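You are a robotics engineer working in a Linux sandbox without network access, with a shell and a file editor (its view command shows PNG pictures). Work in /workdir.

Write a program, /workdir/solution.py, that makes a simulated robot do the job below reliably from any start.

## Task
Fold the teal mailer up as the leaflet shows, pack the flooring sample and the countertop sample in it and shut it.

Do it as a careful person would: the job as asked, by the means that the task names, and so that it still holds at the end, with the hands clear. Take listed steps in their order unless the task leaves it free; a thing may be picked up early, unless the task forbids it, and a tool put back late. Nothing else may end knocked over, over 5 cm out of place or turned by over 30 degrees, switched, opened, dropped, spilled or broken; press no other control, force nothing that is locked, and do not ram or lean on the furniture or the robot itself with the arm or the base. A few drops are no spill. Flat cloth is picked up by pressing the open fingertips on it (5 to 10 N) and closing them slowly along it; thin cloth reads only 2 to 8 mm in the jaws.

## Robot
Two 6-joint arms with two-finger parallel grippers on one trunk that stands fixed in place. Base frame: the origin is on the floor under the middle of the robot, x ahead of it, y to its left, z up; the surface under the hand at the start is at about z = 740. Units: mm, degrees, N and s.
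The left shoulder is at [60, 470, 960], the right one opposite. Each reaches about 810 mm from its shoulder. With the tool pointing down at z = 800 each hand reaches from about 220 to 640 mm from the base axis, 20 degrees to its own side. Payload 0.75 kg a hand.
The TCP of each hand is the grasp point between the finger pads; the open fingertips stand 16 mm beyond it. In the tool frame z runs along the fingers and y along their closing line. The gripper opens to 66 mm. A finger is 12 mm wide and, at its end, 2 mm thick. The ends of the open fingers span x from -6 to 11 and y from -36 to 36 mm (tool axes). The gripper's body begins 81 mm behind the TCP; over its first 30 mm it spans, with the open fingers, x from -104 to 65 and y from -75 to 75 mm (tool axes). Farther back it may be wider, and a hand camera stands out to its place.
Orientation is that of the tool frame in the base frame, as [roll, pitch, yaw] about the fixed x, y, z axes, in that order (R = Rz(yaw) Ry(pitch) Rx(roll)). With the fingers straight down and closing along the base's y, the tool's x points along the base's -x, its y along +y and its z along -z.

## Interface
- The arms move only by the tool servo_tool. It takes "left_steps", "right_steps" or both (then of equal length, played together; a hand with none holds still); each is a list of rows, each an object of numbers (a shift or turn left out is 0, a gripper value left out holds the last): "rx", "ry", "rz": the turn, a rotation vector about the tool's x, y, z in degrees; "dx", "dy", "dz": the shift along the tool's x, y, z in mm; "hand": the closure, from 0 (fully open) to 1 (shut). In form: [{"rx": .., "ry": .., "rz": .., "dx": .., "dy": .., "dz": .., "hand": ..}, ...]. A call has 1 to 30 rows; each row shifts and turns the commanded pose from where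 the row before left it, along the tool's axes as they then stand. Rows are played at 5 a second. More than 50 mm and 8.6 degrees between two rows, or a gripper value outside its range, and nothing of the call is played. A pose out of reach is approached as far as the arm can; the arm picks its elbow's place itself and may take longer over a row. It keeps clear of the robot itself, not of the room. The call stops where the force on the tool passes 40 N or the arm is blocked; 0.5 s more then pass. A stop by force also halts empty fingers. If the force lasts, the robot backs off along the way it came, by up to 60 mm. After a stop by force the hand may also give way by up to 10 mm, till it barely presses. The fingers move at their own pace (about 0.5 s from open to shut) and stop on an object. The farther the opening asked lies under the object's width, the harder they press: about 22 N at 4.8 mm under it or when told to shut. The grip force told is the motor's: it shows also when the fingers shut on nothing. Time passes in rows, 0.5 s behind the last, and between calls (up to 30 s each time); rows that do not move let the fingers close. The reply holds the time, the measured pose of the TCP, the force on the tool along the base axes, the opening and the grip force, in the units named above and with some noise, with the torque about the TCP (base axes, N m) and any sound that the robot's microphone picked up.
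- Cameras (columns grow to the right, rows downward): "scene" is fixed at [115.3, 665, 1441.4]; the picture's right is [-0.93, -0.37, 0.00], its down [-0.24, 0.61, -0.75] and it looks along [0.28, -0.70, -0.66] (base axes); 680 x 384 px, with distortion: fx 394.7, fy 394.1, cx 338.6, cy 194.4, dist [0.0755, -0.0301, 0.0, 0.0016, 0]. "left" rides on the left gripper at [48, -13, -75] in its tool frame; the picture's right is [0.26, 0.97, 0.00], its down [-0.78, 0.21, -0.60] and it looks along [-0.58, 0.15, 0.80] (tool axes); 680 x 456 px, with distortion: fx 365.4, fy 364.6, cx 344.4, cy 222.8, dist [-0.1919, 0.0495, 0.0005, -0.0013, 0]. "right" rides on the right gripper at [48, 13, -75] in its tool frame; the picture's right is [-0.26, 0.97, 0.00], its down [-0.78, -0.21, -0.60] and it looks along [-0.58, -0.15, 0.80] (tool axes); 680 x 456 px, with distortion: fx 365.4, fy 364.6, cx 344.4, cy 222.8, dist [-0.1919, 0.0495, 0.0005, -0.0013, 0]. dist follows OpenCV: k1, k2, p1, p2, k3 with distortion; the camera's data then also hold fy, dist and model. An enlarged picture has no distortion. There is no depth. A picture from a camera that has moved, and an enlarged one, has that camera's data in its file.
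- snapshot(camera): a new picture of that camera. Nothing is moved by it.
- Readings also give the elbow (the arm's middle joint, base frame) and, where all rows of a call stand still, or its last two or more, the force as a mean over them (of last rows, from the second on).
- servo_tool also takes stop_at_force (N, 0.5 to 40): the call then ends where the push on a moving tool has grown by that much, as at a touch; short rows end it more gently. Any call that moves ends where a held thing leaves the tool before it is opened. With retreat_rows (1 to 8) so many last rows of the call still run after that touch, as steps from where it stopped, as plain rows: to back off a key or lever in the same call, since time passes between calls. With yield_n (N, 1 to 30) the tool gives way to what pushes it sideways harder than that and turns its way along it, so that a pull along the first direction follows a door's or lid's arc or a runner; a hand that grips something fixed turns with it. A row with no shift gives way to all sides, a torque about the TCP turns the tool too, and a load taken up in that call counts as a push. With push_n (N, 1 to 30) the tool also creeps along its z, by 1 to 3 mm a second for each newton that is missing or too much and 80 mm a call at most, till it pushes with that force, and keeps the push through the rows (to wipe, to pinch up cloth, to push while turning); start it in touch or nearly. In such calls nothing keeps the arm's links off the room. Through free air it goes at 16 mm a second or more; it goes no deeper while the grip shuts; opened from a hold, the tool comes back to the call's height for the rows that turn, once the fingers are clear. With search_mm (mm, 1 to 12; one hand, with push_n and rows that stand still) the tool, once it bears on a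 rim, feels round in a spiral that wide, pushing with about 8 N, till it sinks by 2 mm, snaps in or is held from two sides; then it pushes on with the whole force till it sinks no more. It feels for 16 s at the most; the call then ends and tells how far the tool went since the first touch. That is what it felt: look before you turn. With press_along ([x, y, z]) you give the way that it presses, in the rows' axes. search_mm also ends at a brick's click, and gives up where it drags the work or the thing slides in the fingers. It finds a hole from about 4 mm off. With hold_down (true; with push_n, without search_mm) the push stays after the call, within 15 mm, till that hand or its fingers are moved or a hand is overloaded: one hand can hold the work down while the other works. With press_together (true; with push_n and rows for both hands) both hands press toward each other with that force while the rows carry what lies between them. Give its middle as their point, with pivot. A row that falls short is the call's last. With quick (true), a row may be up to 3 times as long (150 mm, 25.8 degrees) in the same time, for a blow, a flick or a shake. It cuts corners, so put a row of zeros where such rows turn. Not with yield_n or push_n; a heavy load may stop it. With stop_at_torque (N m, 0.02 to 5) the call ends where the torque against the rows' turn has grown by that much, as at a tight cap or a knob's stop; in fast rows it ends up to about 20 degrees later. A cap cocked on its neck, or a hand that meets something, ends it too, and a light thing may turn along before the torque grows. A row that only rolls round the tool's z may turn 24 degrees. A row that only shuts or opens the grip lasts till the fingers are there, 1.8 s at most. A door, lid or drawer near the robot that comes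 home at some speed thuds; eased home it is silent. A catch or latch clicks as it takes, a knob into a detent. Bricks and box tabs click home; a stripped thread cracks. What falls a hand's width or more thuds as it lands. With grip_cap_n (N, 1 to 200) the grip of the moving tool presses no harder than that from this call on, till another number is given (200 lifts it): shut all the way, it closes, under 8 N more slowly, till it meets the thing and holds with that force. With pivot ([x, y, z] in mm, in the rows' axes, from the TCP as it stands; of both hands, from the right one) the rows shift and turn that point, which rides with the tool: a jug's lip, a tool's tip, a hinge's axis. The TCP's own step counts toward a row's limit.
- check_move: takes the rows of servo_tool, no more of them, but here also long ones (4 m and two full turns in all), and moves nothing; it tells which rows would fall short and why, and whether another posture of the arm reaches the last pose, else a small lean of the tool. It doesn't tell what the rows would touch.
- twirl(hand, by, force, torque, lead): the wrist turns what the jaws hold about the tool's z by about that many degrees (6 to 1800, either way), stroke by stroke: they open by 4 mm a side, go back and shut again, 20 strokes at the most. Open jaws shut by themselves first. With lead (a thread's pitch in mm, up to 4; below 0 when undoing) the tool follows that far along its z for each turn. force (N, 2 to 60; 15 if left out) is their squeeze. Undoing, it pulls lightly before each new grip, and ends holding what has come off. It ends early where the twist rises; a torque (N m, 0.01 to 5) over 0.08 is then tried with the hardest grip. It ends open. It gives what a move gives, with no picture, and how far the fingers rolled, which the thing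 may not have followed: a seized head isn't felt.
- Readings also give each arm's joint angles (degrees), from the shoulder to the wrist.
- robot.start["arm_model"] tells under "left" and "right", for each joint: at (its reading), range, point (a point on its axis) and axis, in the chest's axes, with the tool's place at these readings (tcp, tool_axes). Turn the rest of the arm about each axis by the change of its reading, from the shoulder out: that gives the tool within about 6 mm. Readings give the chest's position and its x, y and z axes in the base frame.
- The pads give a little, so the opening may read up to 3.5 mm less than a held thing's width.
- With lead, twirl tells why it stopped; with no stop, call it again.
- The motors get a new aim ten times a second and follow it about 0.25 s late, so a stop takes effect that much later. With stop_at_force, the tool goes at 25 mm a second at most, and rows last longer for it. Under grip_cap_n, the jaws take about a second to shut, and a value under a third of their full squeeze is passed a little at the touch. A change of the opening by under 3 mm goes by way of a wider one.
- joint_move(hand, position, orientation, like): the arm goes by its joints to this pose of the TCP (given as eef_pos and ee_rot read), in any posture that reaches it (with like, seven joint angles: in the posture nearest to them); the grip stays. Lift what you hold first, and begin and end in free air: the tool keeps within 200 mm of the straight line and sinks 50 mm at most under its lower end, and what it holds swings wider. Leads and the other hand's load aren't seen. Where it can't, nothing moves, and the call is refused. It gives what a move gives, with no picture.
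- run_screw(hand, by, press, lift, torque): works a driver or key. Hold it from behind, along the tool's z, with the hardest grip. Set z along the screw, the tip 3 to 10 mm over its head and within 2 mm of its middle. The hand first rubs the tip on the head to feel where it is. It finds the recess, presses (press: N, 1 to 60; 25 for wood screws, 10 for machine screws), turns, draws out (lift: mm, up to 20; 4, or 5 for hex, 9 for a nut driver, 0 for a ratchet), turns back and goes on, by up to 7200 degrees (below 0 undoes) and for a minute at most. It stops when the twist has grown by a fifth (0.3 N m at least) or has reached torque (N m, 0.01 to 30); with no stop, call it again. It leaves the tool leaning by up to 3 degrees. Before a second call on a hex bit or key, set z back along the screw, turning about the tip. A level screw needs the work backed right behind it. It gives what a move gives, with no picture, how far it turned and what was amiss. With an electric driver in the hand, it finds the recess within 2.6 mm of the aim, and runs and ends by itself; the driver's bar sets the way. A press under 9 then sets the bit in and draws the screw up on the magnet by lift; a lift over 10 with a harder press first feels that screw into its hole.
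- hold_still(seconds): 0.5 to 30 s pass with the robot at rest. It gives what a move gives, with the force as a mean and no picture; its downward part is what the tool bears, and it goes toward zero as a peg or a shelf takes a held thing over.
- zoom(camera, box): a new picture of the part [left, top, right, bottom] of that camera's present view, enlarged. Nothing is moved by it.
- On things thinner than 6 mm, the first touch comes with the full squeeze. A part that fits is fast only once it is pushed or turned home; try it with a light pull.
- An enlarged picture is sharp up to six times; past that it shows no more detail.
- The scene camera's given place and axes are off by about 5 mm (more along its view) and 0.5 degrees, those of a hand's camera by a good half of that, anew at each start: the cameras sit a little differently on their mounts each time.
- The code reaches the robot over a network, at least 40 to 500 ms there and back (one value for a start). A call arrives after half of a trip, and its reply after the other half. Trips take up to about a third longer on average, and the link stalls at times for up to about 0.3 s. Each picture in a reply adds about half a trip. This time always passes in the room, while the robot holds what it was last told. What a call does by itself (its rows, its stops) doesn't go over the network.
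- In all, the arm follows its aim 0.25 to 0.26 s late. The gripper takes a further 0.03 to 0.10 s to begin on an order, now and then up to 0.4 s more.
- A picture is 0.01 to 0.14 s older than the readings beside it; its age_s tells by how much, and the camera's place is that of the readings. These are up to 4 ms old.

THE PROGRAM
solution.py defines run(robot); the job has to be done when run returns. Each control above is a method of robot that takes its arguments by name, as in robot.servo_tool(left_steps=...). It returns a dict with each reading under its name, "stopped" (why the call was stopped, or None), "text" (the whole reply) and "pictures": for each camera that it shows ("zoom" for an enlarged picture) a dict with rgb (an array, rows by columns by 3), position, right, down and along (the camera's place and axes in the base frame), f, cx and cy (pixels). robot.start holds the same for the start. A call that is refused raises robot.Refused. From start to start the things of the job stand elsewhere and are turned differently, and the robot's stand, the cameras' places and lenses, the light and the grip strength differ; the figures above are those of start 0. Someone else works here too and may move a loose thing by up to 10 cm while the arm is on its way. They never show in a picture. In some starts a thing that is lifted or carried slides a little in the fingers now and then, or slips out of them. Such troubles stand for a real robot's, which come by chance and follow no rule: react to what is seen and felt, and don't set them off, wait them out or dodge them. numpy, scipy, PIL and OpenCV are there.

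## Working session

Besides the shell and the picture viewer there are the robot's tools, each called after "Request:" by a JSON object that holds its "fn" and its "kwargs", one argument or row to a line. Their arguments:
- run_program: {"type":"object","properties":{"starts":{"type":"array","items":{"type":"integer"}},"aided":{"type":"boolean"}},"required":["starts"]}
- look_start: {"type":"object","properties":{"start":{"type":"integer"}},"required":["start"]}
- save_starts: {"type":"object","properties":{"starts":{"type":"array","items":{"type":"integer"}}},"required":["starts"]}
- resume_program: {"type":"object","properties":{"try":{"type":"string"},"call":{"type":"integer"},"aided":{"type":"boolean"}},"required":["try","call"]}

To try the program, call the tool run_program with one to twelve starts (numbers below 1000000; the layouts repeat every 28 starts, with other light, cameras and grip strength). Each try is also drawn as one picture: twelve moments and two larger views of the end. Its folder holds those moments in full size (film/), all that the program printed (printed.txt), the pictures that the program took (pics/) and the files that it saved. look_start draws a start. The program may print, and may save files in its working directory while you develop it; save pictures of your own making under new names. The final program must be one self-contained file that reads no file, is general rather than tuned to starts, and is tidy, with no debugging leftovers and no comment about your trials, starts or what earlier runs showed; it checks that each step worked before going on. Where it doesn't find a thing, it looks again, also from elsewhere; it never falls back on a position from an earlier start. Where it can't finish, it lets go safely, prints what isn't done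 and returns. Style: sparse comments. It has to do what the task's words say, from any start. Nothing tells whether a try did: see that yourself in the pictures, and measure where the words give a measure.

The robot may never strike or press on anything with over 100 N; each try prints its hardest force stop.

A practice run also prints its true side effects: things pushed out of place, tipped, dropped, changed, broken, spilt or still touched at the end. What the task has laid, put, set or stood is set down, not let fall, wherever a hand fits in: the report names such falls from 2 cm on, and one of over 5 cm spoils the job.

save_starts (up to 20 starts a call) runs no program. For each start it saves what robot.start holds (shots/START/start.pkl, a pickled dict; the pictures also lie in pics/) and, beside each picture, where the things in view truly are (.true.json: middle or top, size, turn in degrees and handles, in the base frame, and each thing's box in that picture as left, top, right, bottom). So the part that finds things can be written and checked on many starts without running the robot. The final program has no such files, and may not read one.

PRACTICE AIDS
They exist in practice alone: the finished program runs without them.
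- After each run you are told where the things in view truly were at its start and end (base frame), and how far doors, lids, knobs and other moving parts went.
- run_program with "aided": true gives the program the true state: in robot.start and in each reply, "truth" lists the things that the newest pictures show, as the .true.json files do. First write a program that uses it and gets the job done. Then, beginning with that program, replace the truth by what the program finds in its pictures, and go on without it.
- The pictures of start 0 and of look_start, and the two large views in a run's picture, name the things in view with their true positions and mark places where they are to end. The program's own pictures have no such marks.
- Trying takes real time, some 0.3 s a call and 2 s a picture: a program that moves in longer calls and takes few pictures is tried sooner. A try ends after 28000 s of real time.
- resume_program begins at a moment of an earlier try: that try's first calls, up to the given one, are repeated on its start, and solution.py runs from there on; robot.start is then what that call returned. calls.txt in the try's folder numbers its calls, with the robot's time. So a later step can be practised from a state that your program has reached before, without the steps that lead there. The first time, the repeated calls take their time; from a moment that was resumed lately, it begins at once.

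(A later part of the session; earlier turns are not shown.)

```bash
cd /workdir && cat src/d_job.py | tail -n +420
```

```text
        self.arms.go(side, *map(arc, (0, 8, 16, 24, 32, 42, 52, 62, 72, 82, 92)), step=6)
        self.arms.wait(4)
        self.arms.go(side, arc(70), arc(50), at(200, 75, 45), at(235, 90, 40), step=12)

    def roll_side(self, side):
        """Rolls the inner wall over the ears and down, and works its tabs into their slots."""
        arms, arm = self.arms, self.arms[side]
        arm.tip = TIP
        at = lambda *way: self.beside(side, -1, 8, *way)
        arms.go(side, at(215, 115, 45, OPENING), at(205, 66, 45, OPENING), swing=7)
        arms.go(side, *[at(u, z, 45, OPENING, 2 * (u < 100)) for u, z in ((175, 70), (150, 84), (128, 87), (88, 86), (65, 93), (49, 97))],
                step=6)
        arms.settle(side, 2)
        arms.go(side, at(66, 70, 33, 35.5, 2, 2), at(66, 58, 25, 32, 2, 3), at(66, 46, 12, 29, 2, 3), step=4, swing=2.5)
        # The rim's crease has to take a set, or it holds the tabs up.
        arms.wait(18)
        arms.go(side, at(64, 26, 0, 30, 2, 2), at(64, 10, 0, 30), step=5)
        arms.settle(side, 2)
        for _ in range(3):
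            gaps = (*range(29, 13, -1), *np.arange(13, 5.9, -.5))
            arms.go(side, *[at(94 - g, np.interp(g, (6, 30), (12, 10)), 0, g) for g in gaps], step=3, rest=2)
            wall = np.r_[arm.point[:2], arm.goal[2]]
            arms.go(side, *[(wall - .3 * k * UP, None, 6 + .3 * k) for k in range(20)])
            if 'click' in arms.heard:
                break
            arms.go(side, at(64, 10, 0, 30))
        rim = np.r_[wall[:2], TABLE + 69] - 2.5 * side * self.u
        arms.go(side, (wall, None, 20), (rim + 12 * UP,), (rim + 12 * UP, None, 0), (rim + 3 * UP,), step=12)
        arms.settle(side, 2)
        arms.go(side, *[(rim - 2 * UP, None, None, -force * UP) for force in (4, 10, 15, 19)], rest=4)
        arms.go(side, (rim, None, None, FREE), (rim + 30 * UP,))

    def look_at_side(self, side, *expected):
        self.arms[side].tip = TIP
        self.arms.go(side, (self.at(side * 115, -55, 150), self.along(0), OPENING, FREE), swing=7, rest=1)
        chain = [(name, side) for name in ('outer', 'rim', 'inner')]
        shapes = [expected, (0, 0, 0), (0, 0, 10), (86, 94, 86)] + [(a, b, b) for a in (30, 50, 70) for b in (5, 30, 55)]
        self.look([dict(zip(chain, angles)) for angles in shapes])
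        return [self.angle(crease) for crease in chain]

    def fold_side(self, side):
        """The other hand holds the mailer throughout."""
        for _ in range(5):
            try:
                if self.angle(('outer', side)) < 20:
                    self.lift_side(side)
                    if self.look_at_side(side, 48, 0, 12)[0] < 20:
                        self.pry(('inner', side), 0, 1, 9)
                        continue
                self.arms.heard = ''
                self.roll_side(side)
            except Failed:
                self.withdraw(side)
            outer, rim, inner = self.look_at_side(side, 86, 94, 86)
            if 'click' in self.arms.heard and outer > 75 and rim + inner > 150:
                self.state = bent(self.state, {('front ear', side): 90, ('back ear', side): 90})
                return
        raise Failed(f'could not lock the {NAME[side]} side wall')

    def fold_right_side(self):
        self.ease_back_wall(4)
        self.fold_side(RIGHT)

    def fold_left_side(self):
        self.hold_upright(RIGHT, 90, 5)
        self.arms.release(LEFT, 26, 90)
        self.rest(LEFT, out=300)
        self.carry(RIGHT, FOR_SIDE[LEFT])
        self.arms.press(RIGHT, 16)
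        self.look()
        self.fold_side(LEFT)
        self.rest(LEFT)
        self.carry(RIGHT, FOR_LID)
        self.arms.release(RIGHT, 26, 90)
        self.rest(RIGHT)
        self.look()

    # ------------------------------------------------------------ samples

    def grasp(self, shape, state):
        """Takes a sample from the table across its width; gives the hand."""
        side = RIGHT if state[1] < 0 else LEFT
        arm = self.arms[side]
        arm.tip = TIP
        spot = lambda: np.r_[state[:2], TABLE + 8]
        ways = [frame(-UP, np.array([*cs(state[5] + half), 0])) for half in (0, 180)]
        axes = min(ways, key=lambda a: abs(arm.joints(spot(), a, np.array([40, 30, 70, 0, 60, 0.0]))[5] - 20))
        if state[0] < NEAR:
            length, width = axes[:, 0], axes[:, 1]
            axes = turn(np.cross(UP, 30 * length[0] * length + 10 * width[0] * width)) @ axes
        self.arms.go(side, (spot() - 100 * axes[:, 2] + 40 * axes[:, 0], axes, OPENING, FREE), swing=7, rest=2)
        seen = self.fit_sample(shape, self.view(side), state)
        if seen is None:
            raise Failed(f'the {shape.name} was moved')
        axes, state = rot(UP, seen[5] - state[5]) @ axes, seen
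        self.arms.go(side, (spot() + 60 * UP, axes), (spot() + 25 * UP,))
        self.arms.settle(side, 2)
        self.arms.go(side, (spot(),), step=8)
        self.arms.grip(side)
        self.holds(side, shape)
        return side

    def holds(self, side, shape):
        if abs(self.arms[side].gap + 1 - shape.width) > 4:
            raise Failed(f'the {shape.name} is not in the fingers')

    def set_down(self, side, shape, spot):
        """Lowers the held sample till it rests, with its underside at about that spot, and lets go."""
        self.arms.settle(side, 2)
        self.holds(side, shape)
        self.arms.go(side, (spot + 14 * UP,), step=8)
        self.arms.land([side], 2)
        self.holds(side, shape)
        self.arms.release(side, shape.width + 7, 100)

    def park(self, side, shape):
        """Lays the held sample lengthwise beside the working area."""
        arm, blank_edges = self.arms[side], MAILER.edges(self.state, UP)[0]
        spots = [sided(side, x, WORK_WIDTH + shape.width / 2 + 5, TABLE) for x in range(300, 500, 10)]
        crowded = lambda p: (np.abs(blank_edges - p)[:, :2] < (shape.length / 2 + 10, shape.width / 2 + 15)).all(1).any()
        spot = min(spots, key=lambda p: abs(p[0] - arm.goal[0]) + 1000 * crowded(p))
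        heading = np.degrees(np.arctan2(arm.axes[1, 0], arm.axes[0, 0]))
        self.arms.go(side, (arm.goal + 20 * UP,), (spot + 28 * UP, rot(UP, -wrap(heading, 180)) @ arm.axes), step=15)
        self.set_down(side, shape, spot)
        self.samples[shape.name] = np.r_[spot, 0, 0, 0]

    def lay_in(self, side, shape, height):
        self.arms.go(side, (self.arms[side].goal + 25 * UP,), step=15)
        self.arms.go(side, (self.at(side * 200, -10, 33), self.across(side, 0)), step=25)
        self.holds(side, shape)
        self.look()
        self.arms.go(side, (self.at(side * 180, 0, 93), self.across(side, 0)), (self.at(0, 3, 93),), step=20)
        self.set_down(side, shape, self.at(0, 3, height))

    def locate(self, shape, home):
        state = self.samples.pop(shape.name, None)
        return self.find_sample(shape, home) if state is None else state

    def make_room(self):
        """Moves aside the samples that lie where the blank will be swung."""
        for home, shape in SAMPLES.items():
            for _ in range(5):
                state = self.locate(shape, home)
                if np.abs(shape.edges(state, UP)[0][:, 1]).min() > WORK_WIDTH:
                    self.samples[shape.name] = state
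                    break
                try:
                    self.park(self.grasp(shape, state), shape)
                except Failed:
                    self.withdraw(LEFT, RIGHT)
            else:
                raise Failed(f'could not move the {shape.name} aside')
            self.rest(LEFT, RIGHT)
        self.look()

    def filling(self, side):
        """Feels how high the mailer is filled."""
        self.look()
        self.arms.go(side, (self.at(0, 3, 130), self.across(side, 0), 0), (self.at(0, 3, 50),), step=20)
        self.arms.land([side], 2, 3.7)
        height = self.arms[side].point[2] - TABLE
        self.arms.lift(side, height=130)
        self.rest(side)
        return height

    def pack(self):
        height = 3
        for home, shape in SAMPLES.items():
            for _ in range(6):
                self.bring(FOR_LID, 20)
                state = self.locate(shape, home)
                try:
                    side = self.grasp(shape, state)
                    if state[0] >= NEAR:
                        self.lay_in(side, shape, height)
                        break
                    self.park(side, shape)
                except Failed:
                    self.withdraw(LEFT, RIGHT)
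                    if self.filling(home) > height + shape.height / 2:
                        break
            else:
                raise Failed(f'could not pack the {shape.name}')
            self.rest(LEFT, RIGHT)
            height += shape.height

    # ------------------------------------------------------------ lid

    def lid_axes(self, angle):
        """The way out along the lid and its inner normal, at an angle from upright toward shut."""
        c, s = cs(angle)
        return c * UP - s * self.v, -c * self.v - s * UP

    def on_lid(self, angle, u, out, inward=0):
        along, normal = self.lid_axes(angle)
        return self.at(u, HALF_DEPTH + WALL * cs(self.angle('back'))[0], 66.5) + out * along + inward * normal

    def bend_tuck(self, end):
        """Pinches the tuck flap from the side and rolls it over, with the lid about upright."""
        self.arms[RIGHT].tip = TIP
        c, s = cs(72)

        def at(angle, bend, back=0):
            along = self.lid_axes(angle + bend)[0]
            axes = frame(-c * along - s * self.u, along)
            return self.on_lid(angle, 52, LID) + 36 * along - back * axes[:, 2], axes

        lid = lambda: self.angle('back') + self.angle('lid') - 90
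        self.arms.go(RIGHT, (*at(lid(), self.angle('tuck'), 75), OPENING, FREE), swing=7, rest=1)
        self.still_there()
        self.arms.go(RIGHT, at(lid(), self.angle('tuck')))
        self.arms.grip(RIGHT)
        self.arms.go(RIGHT, *map(at, np.linspace(lid(), -5, 9), np.linspace(self.angle('tuck'), end, 9)), step=6, swing=4)
        self.arms.wait(6)
        sprung = .6 * end
        self.arms.go(RIGHT, *[at(-5, t) for t in np.linspace(end, sprung, 4)], (*at(-5, sprung), 30), at(-5, sprung),
                     at(-5, sprung, 75), step=15)
        self.state = bent(self.state, {'lid': -8})

    def look_at_lid(self, lid, tuck):
        self.look(anywhere('lid', lid, -50, 90), anywhere('tuck', tuck, 0, 90))

    def fold_tuck(self):
        def action():
            self.bring(FOR_LID, 20)
            self.hold_front(LEFT, 10, 20)
            self.bend_tuck(112)
            self.arms.release(LEFT)
            self.rest(LEFT, RIGHT)

        def done():
            self.look_at_lid(-8, 62)
            return self.angle('tuck') > 48

        self.until('fold the tuck flap', action, done)

    def sweep_wing(self, side):
        """Sweeps a wing round to the lid's inside and pinches its crease."""
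        self.arms[side].tip = TIP
        along, (c, s) = self.lid_axes(-5)[0], cs(60)
        axes = frame(-c * along - s * side * self.u, along)

        def at(t, gap=OPENING, radius=42, back=0):
            u, inward = radius * np.array(cs(t))
            return self.on_lid(-5, side * (81.8 + u), 56, inward + 2 - gap / 2) - back * axes[:, 2], axes, gap

        self.arms.go(side, (*at(-45, back=70), FREE), at(-45), swing=7)
        self.arms.go(side, *map(at, (-25, -5, 15, 30, 45, 60, 75, 90)), *[at(t, 42 * cs(t)[1] + 12) for t in (105, 120, 135)], step=10)
        self.arms.go(side, at(150, 24, 38), at(165, 12, 35), at(180, 0, 33), rest=25)
        self.arms.go(side, at(160, 22, 36), at(140, 42), at(120, 55), at(100, 62), at(85, back=70), step=15)

    def fold_wing(self, side):
        def action():
            self.bring(FOR_LID, 20)
            self.hold_front(-side, 10, 20)
            self.sweep_wing(side)
            self.arms.release(-side)
            self.rest(LEFT, RIGHT)

        self.until(f'fold the {NAME[side]} wing', action, lambda: self.stands(('wing', side), 85, 115))

    def hold_rim(self):
        """Holds the mailer down by the top of its left wall, clear of the lid."""
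        arm = self.arms[LEFT]
        arm.tip = TIP
        self.arms.go(LEFT, (self.at(-130, -5, 110), self.along(0, -50), 0, FREE), swing=7, rest=1)
        self.still_there()
        self.arms.go(LEFT, (self.at(-89.5, -5, 76), self.along(0, -50)), step=15)
        self.arms.settle(LEFT)
        self.arms.land([LEFT], 18, 2)
        self.arms.calm(LEFT)
        if arm.point[2] < TABLE + 62:
            raise Failed('the finger missed the wall')

    def push_lid_shut(self):
        """One open hand: its far finger brings the lid down, its near one steers the tuck flap in."""
        self.arms[RIGHT].tip = TIP
        hinge = HALF_DEPTH + WALL * cs(self.angle('back'))[0]

        def at(v, z, gap=OPENING, lean=22):
            return self.at(-12, v + gap / 2, z), self.across(LEFT, -lean), gap

        arc = lambda t, r=125: at(hinge - r * cs(t)[1], 66.5 + r * cs(t)[0])
        self.arms.go(RIGHT, (*at(20, 230, lean=30), FREE), at(70, 222, lean=30), arc(-10, 140), arc(-10, 130))
        self.arms.go(RIGHT, *map(arc, (0, 10, 20, 30, 40, 50, 55)), step=5)
        self.arms.settle(RIGHT, 2)
        self.arms.go(RIGHT, *[(*at(*way), -2 * UP) for way in ((-41, 120), (-40, 105, 64), (-38, 92, 62), (-38, 84, 62), (-41, 80))],
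                     step=2.5)
        self.arms.go(RIGHT, at(-62, 90), at(-85, 90), (*at(-85, 72), -3 * UP), step=4)
        self.arms.land([RIGHT], 6, 2)
        self.arms.wait(8)

    def shut(self):
        def action():
            if self.angle('lid') < 20:
                self.bring(FOR_LID, 20)
            self.hold_rim()
            if self.angle('lid') >= 20:
                self.bend_tuck(95)
                self.rest(RIGHT)
                self.look_at_lid(-8, 52)
            self.push_lid_shut()
            self.arms.lift(RIGHT, LEFT, height=140)
            self.rest(LEFT, RIGHT)

        def done():
            self.look_at_lid(97, 82)
            return self.angle('back') + self.angle('lid') > 174

        self.until('shut the lid', action, done)

    def steps(self):
        return [('finding the mailer', self.calibrate),
                ('making room', self.make_room),
                ('right back ear', lambda: self.fold_back_ear(RIGHT)),
                ('left back ear', lambda: self.fold_back_ear(LEFT)),
                ('front wall', self.fold_front),
                ('right front ear', lambda: self.fold_front_ear(RIGHT)),
                ('left front ear', lambda: self.fold_front_ear(LEFT)),
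                ('prying the right side flap', lambda: self.pry_side(RIGHT)),
                ('prying the left side flap', lambda: self.pry_side(LEFT)),
                ('back wall', self.raise_back_wall),
                ('leaning the lid back', self.lean_lid_back),
                ('right side wall', self.fold_right_side),
                ('left side wall', self.fold_left_side),
                ('packing the samples', self.pack),
                ('tuck flap', self.fold_tuck),
                ('right wing', lambda: self.fold_wing(RIGHT)),
                ('left wing', lambda: self.fold_wing(LEFT)),
                ('shutting the lid', self.shut)]


def run(robot):
    job = Job(robot)
    steps = job.steps()
    for number, (_, step) in enumerate(steps):
        try:
            step()
        except Failed as why:
            with suppress(Failed):
                job.withdraw(LEFT, RIGHT)
            print(f'Stopped: {why}. Not done:', ', '.join(name for name, _ in steps[number:]))
            return
    print('The mailer is folded, packed and shut.')
```

```bash
cd /workdir && cat src/b_vision.py
```

```text
# ---------------------------------------------------------------- shapes

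def mirrored(points):
    return [(-u, v) for u, v in points]


def symmetric(points):
    return points + mirrored(points)[::-1]


def blank():
    """The die-cut: for each panel its parent, a point on its crease, the way out from that, and its outline."""
    panels = {
        'floor': (None, None, None, symmetric([(93.3, -56.6), (93.3, 56.6)])),
        'front': ('floor', (0, -56.6), (0, -1), symmetric([(90, -121.6), (90, -56.6)])),
        'back': ('floor', (0, 56.6), (0, 1), symmetric([(90, 56.6), (90, 121.8)])),
        'lid': ('back', (0, 121.8), (0, 1), symmetric([(81.8, 121.8), (81.8, 231)])),
        'tuck': ('lid', (0, 231), (0, 1), symmetric([(77, 231), (77, 270), (70.3, 283), (56, 290)])),
    }
    for side in NAME:
        for name, parent, crease, outline in (
            ('front ear', 'front', 90, [(90, -119), (114.5, -118.8), (140.2, -103.5), (140.2, -61), (90, -61)]),
            ('back ear', 'back', 90, [(90, 61), (140.2, 61), (140.2, 103.5), (114.5, 118.5), (90, 118.5)]),
            ('outer', 'floor', 93.3, [(93.3, -58), (158.3, -58), (158.3, 58), (93.3, 58)]),
            ('rim', ('outer', side), 158.3, [(158.3, -53.8), (165, -53.8), (165, 53.8), (158.3, 53.8)]),
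            ('inner', ('rim', side), 165, [(165, -53.8), (226, -51.2), (226, 51.2), (165, 53.8)]),
            ('wing', 'lid', 81.8, [(81.8, 125), (100, 129), (122.5, 149.5), (136.5, 169), (136.5, 204), (81.8, 225)]),
        ):
            panels[name, side] = parent, (side * crease, 0), (side, 0), outline if side > 0 else mirrored(outline)[::-1]
    return panels


def placed(axes, point):
    return np.r_[np.c_[axes, point], [[0, 0, 0, 1]]]


class Shape:
    """Flat faces with points along their edges. A state begins with x, y, z, two tilts and the yaw."""

    def __init__(self, outlines, half_thickness):
        self.outlines = [np.c_[outline, np.zeros(len(outline)), np.ones(len(outline))] for outline in outlines]
        self.half = half_thickness
        points = []
        for face, outline in enumerate(self.outlines):
            for a, b in zip(outline, np.roll(outline, -1, 0)):
                count = int(np.linalg.norm(b - a) / 6)
                points += [(face, a + (b - a) * (k + .5) / count, [*unit(b - a)]) for k in range(count)]
        self.face, self.points, self.tangents = map(np.array, zip(*points))

    @staticmethod
    def base(state):
        return placed(turn((0, 0, state[5])) @ turn((*state[3:5], 0)), state[:3])

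    def edges(self, state, eye):
        """The edge points on the side that faces the eye, their tangents and the faces' normals toward the eye."""
        frames = self.frames(state)[self.face, :3]
        points = np.einsum('nij,nj->ni', frames, self.points)
        facing = np.sign(((eye - points) * frames[..., 2]).sum(1))[:, None]
        tangents = np.einsum('nij,nj->ni', frames, self.tangents) * facing
        return points + frames[..., 2] * facing * self.half, tangents

    def covers(self, state, eye, points):
        """Whether the rays from the eye through the points meet the shape."""
        covered = np.zeros(points.shape[:-1], bool)
        for face, outline in zip(self.frames(state), self.outlines):
            origin, rays = (eye - face[:3, 3]) @ face[:3, :3], (points - eye) @ face[:3, :3]
            reach = (np.sign(origin[2]) * self.half - origin[2]) / (rays[..., 2] + 1e-9)
            sides = np.roll(outline, -1, 0) - outline
            inward = np.c_[-sides[:, 1], sides[:, 0]]
            spots = origin[:2] + rays[..., :2] * reach[..., None]
            covered |= (reach > 0) & (spots @ inward.T >= (outline[:, :2] * inward).sum(1)).all(-1)
        return covered

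    def silhouette(self, state, eye):
        """The edge points on the outline as seen from the eye: their numbers, places and outward directions."""
        points, tangents = self.edges(state, eye)
        outward = np.cross(tangents, eye - points)
        outward /= np.linalg.norm(outward, axis=1)[:, None]
        covered = self.covers(state, eye, points[:, None] + outward[:, None] * np.array([2, 3.5, 6, -3])[:, None])
        index = np.nonzero(~covered[:, :3].any(1) & covered[:, 3])[0]
        return index, points[index], outward[index]


class Mailer(Shape):
    """The state goes on with the angle of each crease."""
    colour, blur = 'teal', 1.6

    def __init__(self):
        self.panels = blank()
        self.index = {name: 5 + k for k, name in enumerate(self.panels) if k}
        super().__init__([panel[3] for panel in self.panels.values()], 1.5)

    def frames(self, state):
        frames = {'floor': self.base(state) @ placed(np.eye(3), 1.5 * UP)}
        for name, (parent, crease, out, _) in list(self.panels.items())[1:]:
            fold = turn(np.array([out[1], -out[0], 0]) * state[self.index[name]])
            crease = np.array([*crease, 0])
            frames[name] = frames[parent] @ placed(fold, crease - fold @ crease)
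        return np.array(list(frames.values()))


class Block(Shape):
    """A sample, known by its top face."""
    colour, blur = 'warm', 3

    def __init__(self, name, length, width, height):
        self.name, self.length, self.width, self.height = name, length, width, height
        super().__init__([symmetric([(length / 2, -width / 2), (length / 2, width / 2)])], 0)

    def frames(self, state):
        return (self.base(state) @ placed(np.eye(3), self.height * UP))[None]


MAILER = Mailer()
SAMPLES = {RIGHT: Block('flooring sample', 100, 48, 16), LEFT: Block('countertop sample', 85, 52, 17)}


# ---------------------------------------------------------------- pictures

class View:
    """A picture with its camera's pose, its colour maps and a mask of what the robot leaves clear."""

    def __init__(self, picture, arms, side, calibration):
        self.side = side
        u, _, vt = np.linalg.svd(np.c_[picture['right'], picture['down'], picture['along']])
        self.read_pose = placed(u @ vt, picture['position'])
        self.q = arms[side].q.copy() if side else None
        self.focal = np.array([picture['f'], picture.get('fy', picture['f'])])
        self.centre = np.array([picture['cx'], picture['cy']])
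        self.dist = picture.get('dist', np.zeros(5))
        self.pose = self.corrected(calibration)
        red, green, blue = cv2.GaussianBlur(picture['rgb'].astype(np.float32), (0, 0), .8).transpose(2, 0, 1) + 6
        cast = np.median(np.clip(red / blue, .75, 1.15)[green < 1.25 * red])
        self.maps = {'teal': np.clip((np.log(green / red) - .22) / .36, 0, 1),
                     'warm': np.clip(6 * (red - 1.12 * cast * blue) / np.percentile(green, 80), 0, 2)}
        self.clear = np.ones(red.shape, np.float32)
        spheres = np.r_[arms[LEFT].spheres(), arms[RIGHT].spheres()]
        pixels, scale = self.project(spheres[:, :3])
        for pixel, radius, k in zip(pixels, spheres[:, 3], scale):
            if 0 < k < self.focal[0] / (radius + 20):
                cv2.circle(self.clear, tuple(np.round(pixel).astype(int)), int(1.1 * k * radius + 2), 0, -1)

    def corrected(self, calibration):
        """The camera's true pose, given the errors of its mount and then those of its arm's joints."""
        mount = placed(turn(calibration[3:6]), calibration[:3])
        if not self.side:
            return self.read_pose @ mount
        read, true = (placed(*forward(self.side, q)[::-1]) for q in (self.q, self.q + calibration[6:12]))
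        true[:3, 3] += base_shift(self.side, calibration[6:12], calibration[12:])
        return true @ np.linalg.inv(read) @ self.read_pose @ mount

    @property
    def eye(self):
        return self.pose[:3, 3]

    def project(self, points, pose=None):
        """The pixels of points, and the pixels per mm there (0 for points far outside the view)."""
        pose = self.pose if pose is None else pose
        local = (points - pose[:3, 3]) @ pose[:3, :3]
        depth = np.maximum(local[..., 2], 1)
        x, y = np.clip(local[..., 0] / depth, -1.7, 1.7), np.clip(local[..., 1] / depth, -1.7, 1.7)
        k1, k2, p1, p2, _ = self.dist
        r2 = x * x + y * y
        gain = 1 + k1 * r2 + k2 * r2 * r2
        x, y = x * gain + 2 * p1 * x * y + p2 * (r2 + 2 * x * x), y * gain + p1 * (r2 + 2 * y * y) + 2 * p2 * x * y
        return np.stack([x, y], -1) * self.focal + self.centre, self.focal[0] / depth * (r2 < 2.8) * (depth > 1)

    @staticmethod
    def sample(image, pixels):
        pixels = pixels.astype(np.float32)
        return cv2.remap(image, pixels[..., 0], pixels[..., 1], cv2.INTER_LINEAR)

    def contrast(self, colour, inside, outside):
        """How much more of the colour there is at the inner points than at the outer ones, where both are clear."""
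        pixels = self.project(inside)[0], self.project(outside)[0]
        clear = (self.sample(self.clear, pixels[0]) * self.sample(self.clear, pixels[1])) > .99
        rise = (PLATE_TOP - outside[..., 2]) / (self.eye[2] - outside[..., 2])
        clear &= (rise < 0) | (outside[..., 0] + rise * (self.eye[0] - outside[..., 0]) > PLATE_EDGE)
        return (self.sample(self.maps[colour], pixels[0]) - self.sample(self.maps[colour], pixels[1])) * clear, clear

    def overlap(self, shape, state):
        """The area of the shape's picture that has its colour, less the area that has not, in square mm."""
        pixels, scale = self.project(shape.edges(state, self.eye)[0])
        mask = np.zeros(self.clear.shape, np.uint8)
        for face in range(len(shape.outlines)):
            cv2.fillPoly(mask, [np.round(8 * pixels[shape.face == face]).astype(np.int32)], 1, shift=3)
        return (mask * self.clear * (2 * self.maps[shape.colour] - 1)).sum() / max(scale.mean(), .3) ** 2

    def match(self, shape, state, radius):
        """Looks across the outline for the colour's edge, up to radius away."""
        index, points, outward = shape.silhouette(state, self.eye)
        if not len(index):
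            return Match(self, index, np.zeros((0, 2)), np.zeros((0, 2)), 0)
        offsets = np.linspace(-radius, radius, 33)
        width = np.maximum(radius / 6, shape.blur / np.maximum(self.project(points)[1], .1))[:, None, None]
        line = points[:, None] + outward[:, None] * offsets[:, None]
        contrast, clear = self.contrast(shape.colour, line - outward[:, None] * width, line + outward[:, None] * width)
        best = (contrast * (1 - .4 * (offsets / radius) ** 2)).argmax(1)
        rows = np.arange(len(index))
        seen = clear[:, 8:25].all(1)
        found = seen & (contrast[rows, best] > .35) & (best % 32 > 0)
        points, outward = line[rows, best][found], outward[found]
        pixels = self.project(points)[0]
        along = self.project(points + shape.edges(state, self.eye)[1][index[found]])[0] - pixels
        normals = along[:, ::-1] * [1, -1]
        normals /= ((self.project(points + outward)[0] - pixels) * normals).sum(1)[:, None]
        return Match(self, index[found], pixels, normals, seen.sum())


class Match(namedtuple('Match', 'view index pixels normals tried')):
    """Edge points of a shape found in a view."""

    def misses(self, shape, state, pose=None):
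        points = shape.edges(state, self.view.eye)[0][self.index]
        return ((self.view.project(points, pose)[0] - self.pixels) * self.normals).sum(1)


def solve(misses, start, prior, spread, scale, rounds=2):
    """Robust least squares with a Gaussian prior."""
    x, free = start.copy(), np.nonzero(spread)[0]
    for _ in range(rounds):
        miss = misses(x)
        slopes = np.array([misses(x + .02 * np.eye(len(x))[k]) - miss for k in free]).T / .02
        weights = .15 / (scale ** 2 + miss ** 2)
        information = slopes.T * weights @ slopes + np.diag(spread[free] ** -2.0)
        x[free] -= np.linalg.solve(information, slopes.T @ (weights * miss) + (x - prior)[free] / spread[free] ** 2)
    return x


Fit = namedtuple('Fit', 'state hits share matches')


def track(shape, views, prior, spread, radii=(14, 9, 6, 4, 3)):
    """Fits the shape's outline to the colour edges near it."""
    state = prior
    for radius in radii:
        matches = [view.match(shape, state, radius) for view in views]
        state = solve(lambda x: np.concatenate([m.misses(shape, x) for m in matches]), state, prior, spread, max(1, radius / 3))
    hits = sum((np.abs(m.misses(shape, state)) < 2.5).sum() for m in matches)
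    return Fit(state, hits, hits / max(1, sum(m.tried for m in matches)), matches)


def search(shape, views, state, shifts, turns, margin):
    """The state, among those shifted and turned on the table, whose outline has the colour inside and not outside."""
    best = -np.inf, state
    for angle in turns:
        turned = state + np.eye(len(state))[5] * angle
        scores = np.zeros(len(shifts))
        for view in views:
            _, points, outward = shape.silhouette(turned, view.eye)
            keep = slice(None, None, 1 + len(points) // 90)
            points, outward = points[keep] + shifts[:, None], outward[keep] * margin
            contrast, clear = view.contrast(shape.colour, points - outward, points + outward)
            scores += (np.minimum(contrast, 1) - .3 * clear).mean(1)
        if scores.max() > best[0]:
            best = scores.max(), turned + np.r_[shifts[scores.argmax()], np.zeros(len(state) - 3)]
    return best[1]


def grid(reach_x, reach_y, step):
    x, y = np.meshgrid(np.arange(-reach_x, reach_x + 1, step), np.arange(-reach_y, reach_y + 1, step))
    return np.c_[x.ravel(), y.ravel(), np.zeros(x.size)]
```

```bash
cd /workdir && cat src/c_sight.py dev/over.py dev/mk.py dev/lg.py
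```

```text
# ---------------------------------------------------------------- keeping track of things

SCENE = 0
AHEAD = np.array([1.0, 0, 0])
# How far off a camera's mount (mm, degrees), an arm's joints (degrees) and its tool (mm) may be.
ERRORS = {SCENE: np.array([5, 5, 9, .5, .5, .5]),
          **dict.fromkeys(NAME, np.array([3, 3, 3, .35, .35, .35, 1.5, 1.5, 1.5, 3, 3, 3, 3, 5, 2]))}
# Poses that calibrate a hand: its place, the way it leans, by how much, and the side of its camera.
# Directions are (ahead, outward, up).
TOUR = (((-50, 70, 60), (0, 1), 0, (0, 1)), ((10, 60, 160), (0, 1), 15, (-1, 0)),
        ((50, 130, 60), (0, 1), 0, (-1, 0)), ((70, 80, 90), (-1, 0), 25, (-1, 0)),
        ((60, 170, 80), (.5, 1), 45, (-1, 0)), ((70, 90, 140), (.3, 1), 60, (-1, 0)),
        ((40, 90, 140), (0, 1), 20, (-1, 0)), ((0, 30, 110), (0, 1), 28, (-.2, -1)),
        ((20, 100, 130), (0, 1), 10, (1, 1)), ((150, 80, 130), (0, 1), 25, (1, 0)))


def outward(side):
    return np.array([0.0, -side, 0])


def sided(side, ahead, out, up=0):
    return ahead * AHEAD + out * outward(side) + up * UP


def leaning(toward, degrees, camera):
    """Fingers down, the hand leaning over toward one direction, its camera on the side of another."""
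    c, s = cs(degrees)
    return frame(-c * UP - s * unit(toward), np.asarray(camera, float))


def bent(state, angles):
    state = state.copy()
    for crease, angle in angles.items():
        state[MAILER.index[crease]] = angle
    return state


def anywhere(crease, expected, low, high):
    """Guesses for the angle of a crease, the expected one first."""
    return [{crease: angle} for angle in (expected, *range(low, high + 1, 10))]


class Sight:
    """The cameras' calibration and the mailer's state as last seen."""

    def __init__(self, robot):
        self.robot, self.arms = robot, Arms(robot)
        self.calibration = {camera: np.zeros(len(spread)) for camera, spread in ERRORS.items()}
        self.state = np.r_[320, -20, TABLE, 0, 0, -90, np.zeros(len(MAILER.index))]
        self.scene = self.view(SCENE)

    def angle(self, crease):
        return self.state[MAILER.index[crease]]

    def view(self, camera):
        name = NAME.get(camera, 'scene')
        return View(self.robot.snapshot(camera=name)['pictures'][name], self.arms, camera, self.calibration[camera])

    def zoomed(self, shape, state):
        """The scene camera's view, enlarged around a thing."""
        pixels = self.scene.project(shape.edges(state, self.scene.eye)[0])[0]
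        size = np.array(self.scene.clear.shape[::-1])
        low = np.clip(pixels.min(0) - 16, 0, size - 70)
        box = [int(k) for k in (*low, *np.clip(pixels.max(0) + 16, low + 60, size - 1))]
        picture = self.robot.zoom(camera='scene', box=box)['pictures']['zoom']
        return View(picture, self.arms, SCENE, self.calibration[SCENE])

    def rest(self, *sides, out=260, ahead=320):
        """Takes hands to the sides, from where their cameras see the mailer."""
        for side in sides:
            self.arms[side].tip = TIP
        self.arms.together({side: [(sided(side, ahead, out, TABLE + 170), leaning(AHEAD, 0, outward(side)), OPENING, FREE)]
                            for side in sides}, swing=7, rest=1)

    def outline(self, view):
        """The flat blank's outline in the view of a camera that is not yet calibrated."""
        state = search(MAILER, [view], self.state, grid(48, 48, 6), range(-12, 13, 3), 8)
        loose = abs(view.side)
        return track(MAILER, [view], state, np.r_[20, 20, 8 * loose, 3 * loose, 3 * loose, 8, np.zeros(len(state) - 6)])

    def find_blank(self):
        for out, ahead in ((260, 320), (180, 420), (340, 280)):
            self.rest(LEFT, RIGHT, out=out, ahead=ahead)
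            views = [self.view(camera) for camera in ERRORS]
            self.state[[0, 1, 5]] = 320, -20, -90
            self.state = search(MAILER, views, self.state, grid(156, 228, 12), range(-66, 67, 6), 12)
            if sum(fit.hits > 60 and fit.share > .7 for fit in map(self.outline, views)) > 1:
                return
        raise Failed('the mailer was not found')

    def tour(self):
        """Views of the blank from many postures of both arms, or None if it was moved meanwhile."""
        middle = np.r_[np.clip(self.state[:2], (290, -50), (340, 50)), TABLE]
        views = [self.zoomed(MAILER, self.state), self.view(LEFT), self.view(RIGHT)]
        for side in NAME:
            for place, toward, degrees, camera in TOUR:
                axes = leaning(sided(side, *toward), degrees, sided(side, *camera))
                self.arms.go(side, (middle + sided(side, *place), axes), swing=7, rest=2)
                views.append(self.view(side))
            self.rest(side)
        views.append(self.zoomed(MAILER, self.state))
        first, last = self.outline(views[0]), self.outline(views[-1])
        return views if np.abs(first.state - last.state).max() < 5 else None

    def adjust(self, matches, scales):
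        """Finds the cameras' and arms' errors, with the blank's place, that explain all the outlines seen."""
        cuts = np.cumsum([6, *map(len, ERRORS.values())])[:-1]

        def misses(x):
            place, *errors = np.split(x, cuts)
            state, errors = np.r_[place, self.state[6:]], dict(zip(ERRORS, errors))
            return np.concatenate([m.misses(MAILER, state, m.view.corrected(errors[m.view.side])) for m in matches])

        spread = np.concatenate([(30, 30, 0, 0, 0, 10), *ERRORS.values()])
        x = np.concatenate([self.state[:6], *self.calibration.values()])
        prior = x * (np.arange(len(x)) < 6)
        for scale in scales:
            x = solve(misses, x, prior, spread, scale, 1)
        self.state[:6], *errors = np.split(x, cuts)
        self.calibration = dict(zip(ERRORS, errors))
        return np.median(np.abs(misses(x)))

    def calibrate(self):
        for _ in range(3):
            self.find_blank()
            views = self.tour()
            if views is None:
                continue
            self.adjust([fit.matches[0] for fit in map(self.outline, views) if fit.share > .7], (30, 10, 3, 1.5))
            for view in (*views, self.scene):
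                view.pose = view.corrected(self.calibration[view.side])
            if self.adjust([view.match(MAILER, self.state, 4) for view in views], (1, 1)) < 1.2:
                break
        else:
            raise Failed('the cameras could not be calibrated on the mailer')
        for side in NAME:
            arm, errors = self.arms[side], self.calibration[side]
            arm.offsets, arm.shift = errors[6:12], base_shift(side, errors[6:12], errors[12:])

    def fit(self, views, state, guesses):
        """Picks the best of each list of guesses at creases, then fits the mailer's outline."""
        spread = np.r_[8, 8, .7, 1.2, 1.2, 3, np.where(state[6:] == 0, .5, 4)]
        for _ in range(2 if guesses else 1):
            for options in guesses:
                states = [bent(state, option) for option in options]
                scores = np.array([sum(view.overlap(MAILER, s) for view in views) for s in states])
                scores[0] += 150
                state = states[scores.argmax()]
                spread = bent(spread, dict.fromkeys(options[0], 10))
            state[2:5] = TABLE, 0, 0
            fit = track(MAILER, views, state, spread)
            state = fit.state
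        return fit

    def look(self, *guesses):
        """Brings the mailer's state up to date; tells how far it lay from where it was thought to be."""
        for _ in range(2):
            views = [self.zoomed(MAILER, self.state), self.view(LEFT), self.view(RIGHT)]
            fit = self.fit(views, self.state.copy(), guesses)
            if fit.share < .75:
                moved = search(MAILER, views, fit.state, grid(120, 120, 8), range(-35, 36, 5), 9)
                fit = max(fit, self.fit(views, moved, guesses), key=lambda f: f.hits)
            if fit.share > .5 and fit.hits > 40:
                shift, self.state = np.linalg.norm((fit.state - self.state)[[0, 1, 5]] * (1, 1, 2)), fit.state
                return shift
        raise Failed('the mailer was lost from sight')

    def fit_sample(self, shape, view, state):
        """The sample's state if the view shows it whole near the given one, else None."""
        fit = track(shape, [view], state, np.array([10, 10, 1, 0, 0, 12]), (12, 9, 6, 4, 3))
        return fit.state if fit.hits > .86 * len(shape.points) else None

    def find_sample(self, shape, side):
        """Looks for a sample on the table, on its own side first; gives its state."""
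        for hand in (side, -side):
            for ahead, out in ((360, 330), (440, 250), (350, 440), (300, 200)):
                self.arms.go(hand, (sided(hand, ahead, out, TABLE + 240), leaning(AHEAD, 25, -AHEAD), OPENING), swing=7, rest=2)
                view = self.view(hand)
                guess = search(shape, [view, self.view(SCENE)], np.r_[sided(hand, 390, 290, TABLE), 0, 0, 0],
                               grid(208, 272, 8), range(0, 180, 15), 6)
                state = self.fit_sample(shape, view, guess)
                if state is None and np.linalg.norm((guess[:3] - shoulder(hand))[:2]) < 530:
                    above = np.r_[np.clip(guess[0] - 15, 260, 520), guess[1], TABLE + 180]
                    self.arms.go(hand, (above, leaning(AHEAD, 0, -AHEAD)), swing=7, rest=2)
                    view = self.view(hand)
                    state = self.fit_sample(shape, view, search(shape, [view], guess, grid(60, 60, 5), range(0, 180, 10), 6))
                if state is not None:
                    return state
            self.rest(hand)
        raise Failed(f'the {shape.name} was not found')


# ================= development overlay =================
import pickle,time,traceback,sys,zlib,base64
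np.set_printoptions(precision=1,suppress=True,linewidth=200)
LOG=[]; DRY=False; RESUME=None; FIRST=0; LAST=99
class Spy:
    """counts calls, logs the truth, hides it from the program"""
    def __init__(s,robot):
        s.r=robot; s.start=robot.start; s.Refused=robot.Refused; s.n=0; s.moved=0; s.t=robot.start.get('t',0); s.T={}; s.job=None; s.see(robot.start)
    def see(s,r):
        s.t=r.get('t',s.t); s.T={t['name']:t for t in r.get('truth') or []}
    def where(s):
        f=sys._getframe(2); o=[]
        while f and f.f_code.co_name!='run': o.append((f.f_code.co_name,f.f_lineno)); f=f.f_back
        return o[::-1]
    def __getattr__(s,name):
        def call(**k):
            try: r=getattr(s.r,name)(**k)
            except s.Refused as e: s.n+=1; LOG.append(('refused',s.n,str(e),s.where())); raise
            s.n+=1; s.see(r); j=s.job
            if not j or DRY: return r
            if name in('snapshot','zoom'):
                p=dict(next(iter(r['pictures'].values()))); p['rgb']=cv2.imencode('.jpg',p['rgb'],[1,93])[1]
                LOG.append(('pic',s.n,k['camera'],p,{h:(a.q.copy(),a.gap) for h,a in j.arms.arm.items()},j.state.copy(),{k:v.copy() for k,v in j.calibration.items()},s.T,s.where()))
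            else:
                if name=='servo_tool': s.moved=s.n
                for a in j.arms.arm.values(): a.read(r)
                LOG.append(('move',s.n,s.t,name,[h for h in NAME if NAME[h]+'_steps' in k],{h:(a.point,a.goal,a.axes,a.gap,np.array(r[a.name+'_contact_force']),a.q.copy(),a.shift.copy()) for h,a in j.arms.arm.items()},j.state.copy(),s.T,s.where(),r.get('stopped'),r.get('heard'),r['text'] if r.get('stopped') or 'reach' in r['text'] else ''))
            return r
        return call
def dump(j):
    sc=dict(vars(j.scene),maps=None,clear=np.zeros(j.scene.clear.shape,bool))
    return base64.b85encode(zlib.compress(pickle.dumps(({k:v for k,v in vars(j).items() if k not in('robot','arms','scene')},{h:dict(vars(a),command=tuple(a.command)) for h,a in j.arms.arm.items()},sc))))
def restore(spy):
    spy.n,blob=RESUME; V,A,sc=pickle.loads(zlib.decompress(base64.b85decode(blob))); j=Job.__new__(Job); vars(j).update(V); j.robot=spy; j.arms=Arms(spy); j.scene=View.__new__(View); vars(j.scene).update(sc)
    for h,a in j.arms.arm.items(): vars(a).update(A[h]); a.command=Row(*a.command); DRY or a.read(spy.start)
    return j
_fit=Sight.fit; _sample=Sight.fit_sample; _init=Failed.__init__
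def fit(s,*a):
    f=_fit(s,*a); LOG.append(('fit',s.robot.n,f.state.copy(),0,f.hits,f.share,[(len(m.index),m.tried) for m in f.matches])); return f
def fit_sample(s,shape,*a):
    f=_sample(s,shape,*a); LOG.append(('sample',s.robot.n,shape.name,(a[1] if f is None else f).copy(),int(f is not None),0)); return f
def init(s,why): _init(s,why); LOG.append(('failed',SPY[0].n,why)); DRY and DRY.failed(why)
Sight.fit=fit; Sight.fit_sample=fit_sample; Failed.__init__=init; SPY=[]
def run(robot):
    t0=time.time(); spy=robot if isinstance(robot,Spy) else Spy(robot); SPY.append(spy); name=''
    try:
        j=spy.job=restore(spy) if RESUME else Job(spy)
        for k,(name,step) in list(enumerate(j.steps()))[FIRST:LAST+1]:
            LOG.append(('step',spy.n,k,name,spy.moved,dump(j))); step()
            if DRY: DRY.report(name)
        LOG.append(('step',spy.n,k+1,'end',spy.moved,dump(j)))
    except Failed as e:
        print('FAILED',name,e)
        if DRY: raise
    except Exception as e:
        print('CRASH',repr(e),[(f.name,f.lineno) for f in traceback.extract_tb(e.__traceback__)][1:])
        if DRY: raise
    finally:
        print('real',round(time.time()-t0),'t',round(spy.t))
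        if not DRY: pickle.dump(LOG,open('log.pkl','wb'))
"""mk.py [last step] | mk.py first last try [extra.py]: builds solution.py with the overlay"""
import sys,os,pickle
a=sys.argv[1:]; s=''.join(open('src/'+f).read() for f in sorted(os.listdir('src')) if f.endswith('.py'))
if a==['final']: open('solution.py','w').write(s); sys.exit()
s+=open('dev/over.py').read()
if len(a)==1: s+='LAST=%s\n'%a[0]
if len(a)>2:
    l=[l for l in pickle.load(open('runs/%s/log.pkl'%a[2],'rb')) if l[0]=='step' and l[2]==int(a[0])][0]
    s+='FIRST=%s; LAST=%s; RESUME=%r\n'%(a[0],a[1],(l[4],l[5])); print('resume',a[2],'call',l[4])
    for f in a[3:]: s+=open(f).read()
open('solution.py','w').write(s)
"""lg.py RUN [s] : steps+events | lg.py RUN m lo hi : moves | lg.py RUN f lo hi : fits"""
import sys,pickle,glob,numpy as np
NAME={1:'right',-1:'left'}
SHORT={'front wall':'front','back wall':'back','lid':'lid','tuck flap':'tuck'}
for s_,w_ in NAME.items(): SHORT.update({w_+' front ear':('front ear',s_),w_+' back ear':('back ear',s_),w_+' outer wall':('outer',s_),w_+' wall top':('rim',s_),w_+' inner wall':('inner',s_),w_+' lid wing':('wing',s_)})
ORDER=['front','back','lid','tuck']+[(n,s) for s in (1,-1) for n in('front ear','back ear','outer','rim','inner','wing')]
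def tag(k): return k[0] if isinstance(k,str) else 'LR'[k[1]>0]+''.join(w[0] for w in k[0].split())
def tang(T): return {SHORT[n[12:]]:t['now'] for n,t in T.items() if n[12:] in SHORT and 'now' in t}
def read(d):
    L=pickle.load(open('runs/%s/log.pkl'%d,'rb')); T={}; out=[]
    for l in L:
        if l[0] in('move','pic'): T={**T,**l[7]}
        out.append((l,T))
    return out
def pose(T):
    m=T.get('teal mailer'); return 'M%.0f,%.0f,%.0f/%.0f/%.0f'%(*m['centre'],m['yaw'],m['tilt']) if m else 'M?'
def local(T,p):
    m=T['teal mailer']; a=np.radians(m['yaw']); d=p-[*m['centre'][:2],740]; return np.array([d[0]*np.cos(a)+d[1]*np.sin(a),-d[0]*np.sin(a)+d[1]*np.cos(a),d[2]])
def elocal(st,p,rel=False):
    a=np.radians(st[5]); d=p-(0 if rel else np.r_[st[:2],740]); return np.array([d[0]*np.cos(a)+d[1]*np.sin(a),-d[0]*np.sin(a)+d[1]*np.cos(a),d[2]])
def place(w): return '>'.join(n for n,_ in w if n not in('<lambda>','until','action','go','together','play','call','view','zoomed','<listcomp>'))[-42:]
f3=lambda v:'%.0f,%.0f,%.0f'%tuple(v)
def changed(T,last):
    A=tang(T); s=' '.join('%s=%.0f'%(tag(k),A[k]) for k in ORDER if k in A and abs(A[k]-last.get(k,0))>=1); last.update({k:v for k,v in A.items() if abs(v-last.get(k,0))>=1}); return s
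if __name__=='__main__':
  for d in sorted(glob.glob('runs/'+sys.argv[1])):
    d=d[5:]; mode=(sys.argv[2:] or 's')[0]; lo,hi=map(int,(sys.argv[3:]+['0','9999'])[:2] if len(sys.argv)!=4 else (sys.argv[3],9999)); last={}; print('==',d); t=0; g=None; w=[]
    for l,T in read(d):
        if l[0]=='move': t=l[2]
        if l[0] in('move','pic'): w=l[8]
        if l[0]=='fit' and g is None and 'teal mailer' in T: m=T['teal mailer']; g=l[2][[0,1,5]]-[*m['centre'][:2],m['yaw']]
        if not lo<=l[1]<=hi: continue
        if l[0]=='step': print('%d t%.0f %s %s -> [%d %s]'%(l[1],t,pose(T),changed(T,last) if mode=='s' else '',l[2],l[3]))
        elif l[0] in('failed','refused'): print('  ',l[1],'!!',l[2][:90],place(w))
        elif l[0]=='move':
            if mode=='m':
                print(l[1],place(l[8])[-22:],*['%s(%s e%s F%s g%.1f)'%('LR'[h>0],f3(elocal(l[6],a[0])),f3(elocal(l[6],a[0]-a[1],1)),f3(elocal(l[6],a[4],1)),a[3]) for h,a in l[5].items() if h in l[4] or 'both' in sys.argv],pose(T),changed(T,last),l[9] or '',l[10] or '')
            elif l[10] or l[9] and 'held' not in l[9]: print('  ',l[1],place(l[8]),l[10] or '',(l[9] or '')[:60])
        elif l[0]=='fit' and mode in 'fe':
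            m=T.get('teal mailer'); A=tang(T); e=l[2][[0,1,5]]-[*m['centre'][:2],m['yaw']]-g; bad=['%s %.0f/%.0f'%(tag(k),l[2][6+i],A[k]) for i,k in enumerate(ORDER) if k in A and abs(l[2][6+i]-A[k])>(4 if mode=='f' else 10)]
            if mode=='f' or bad or np.abs(e).max()>3: print('  ',l[1],place(w)[-26:],'%.1f,%.1f,%.1f'%tuple(e),'hits %d %.2f'%l[4:6],*bad)
        elif l[0]=='sample' and mode in 'fes':
            s=T.get(l[2]); print('  ',l[1],l[2][:5],place(w)[-12:],f3(l[3][[0,1,5]]),'true',s and f3([*s['centre'][:2],s['yaw']]),l[4],'%.2f'%l[5])
```

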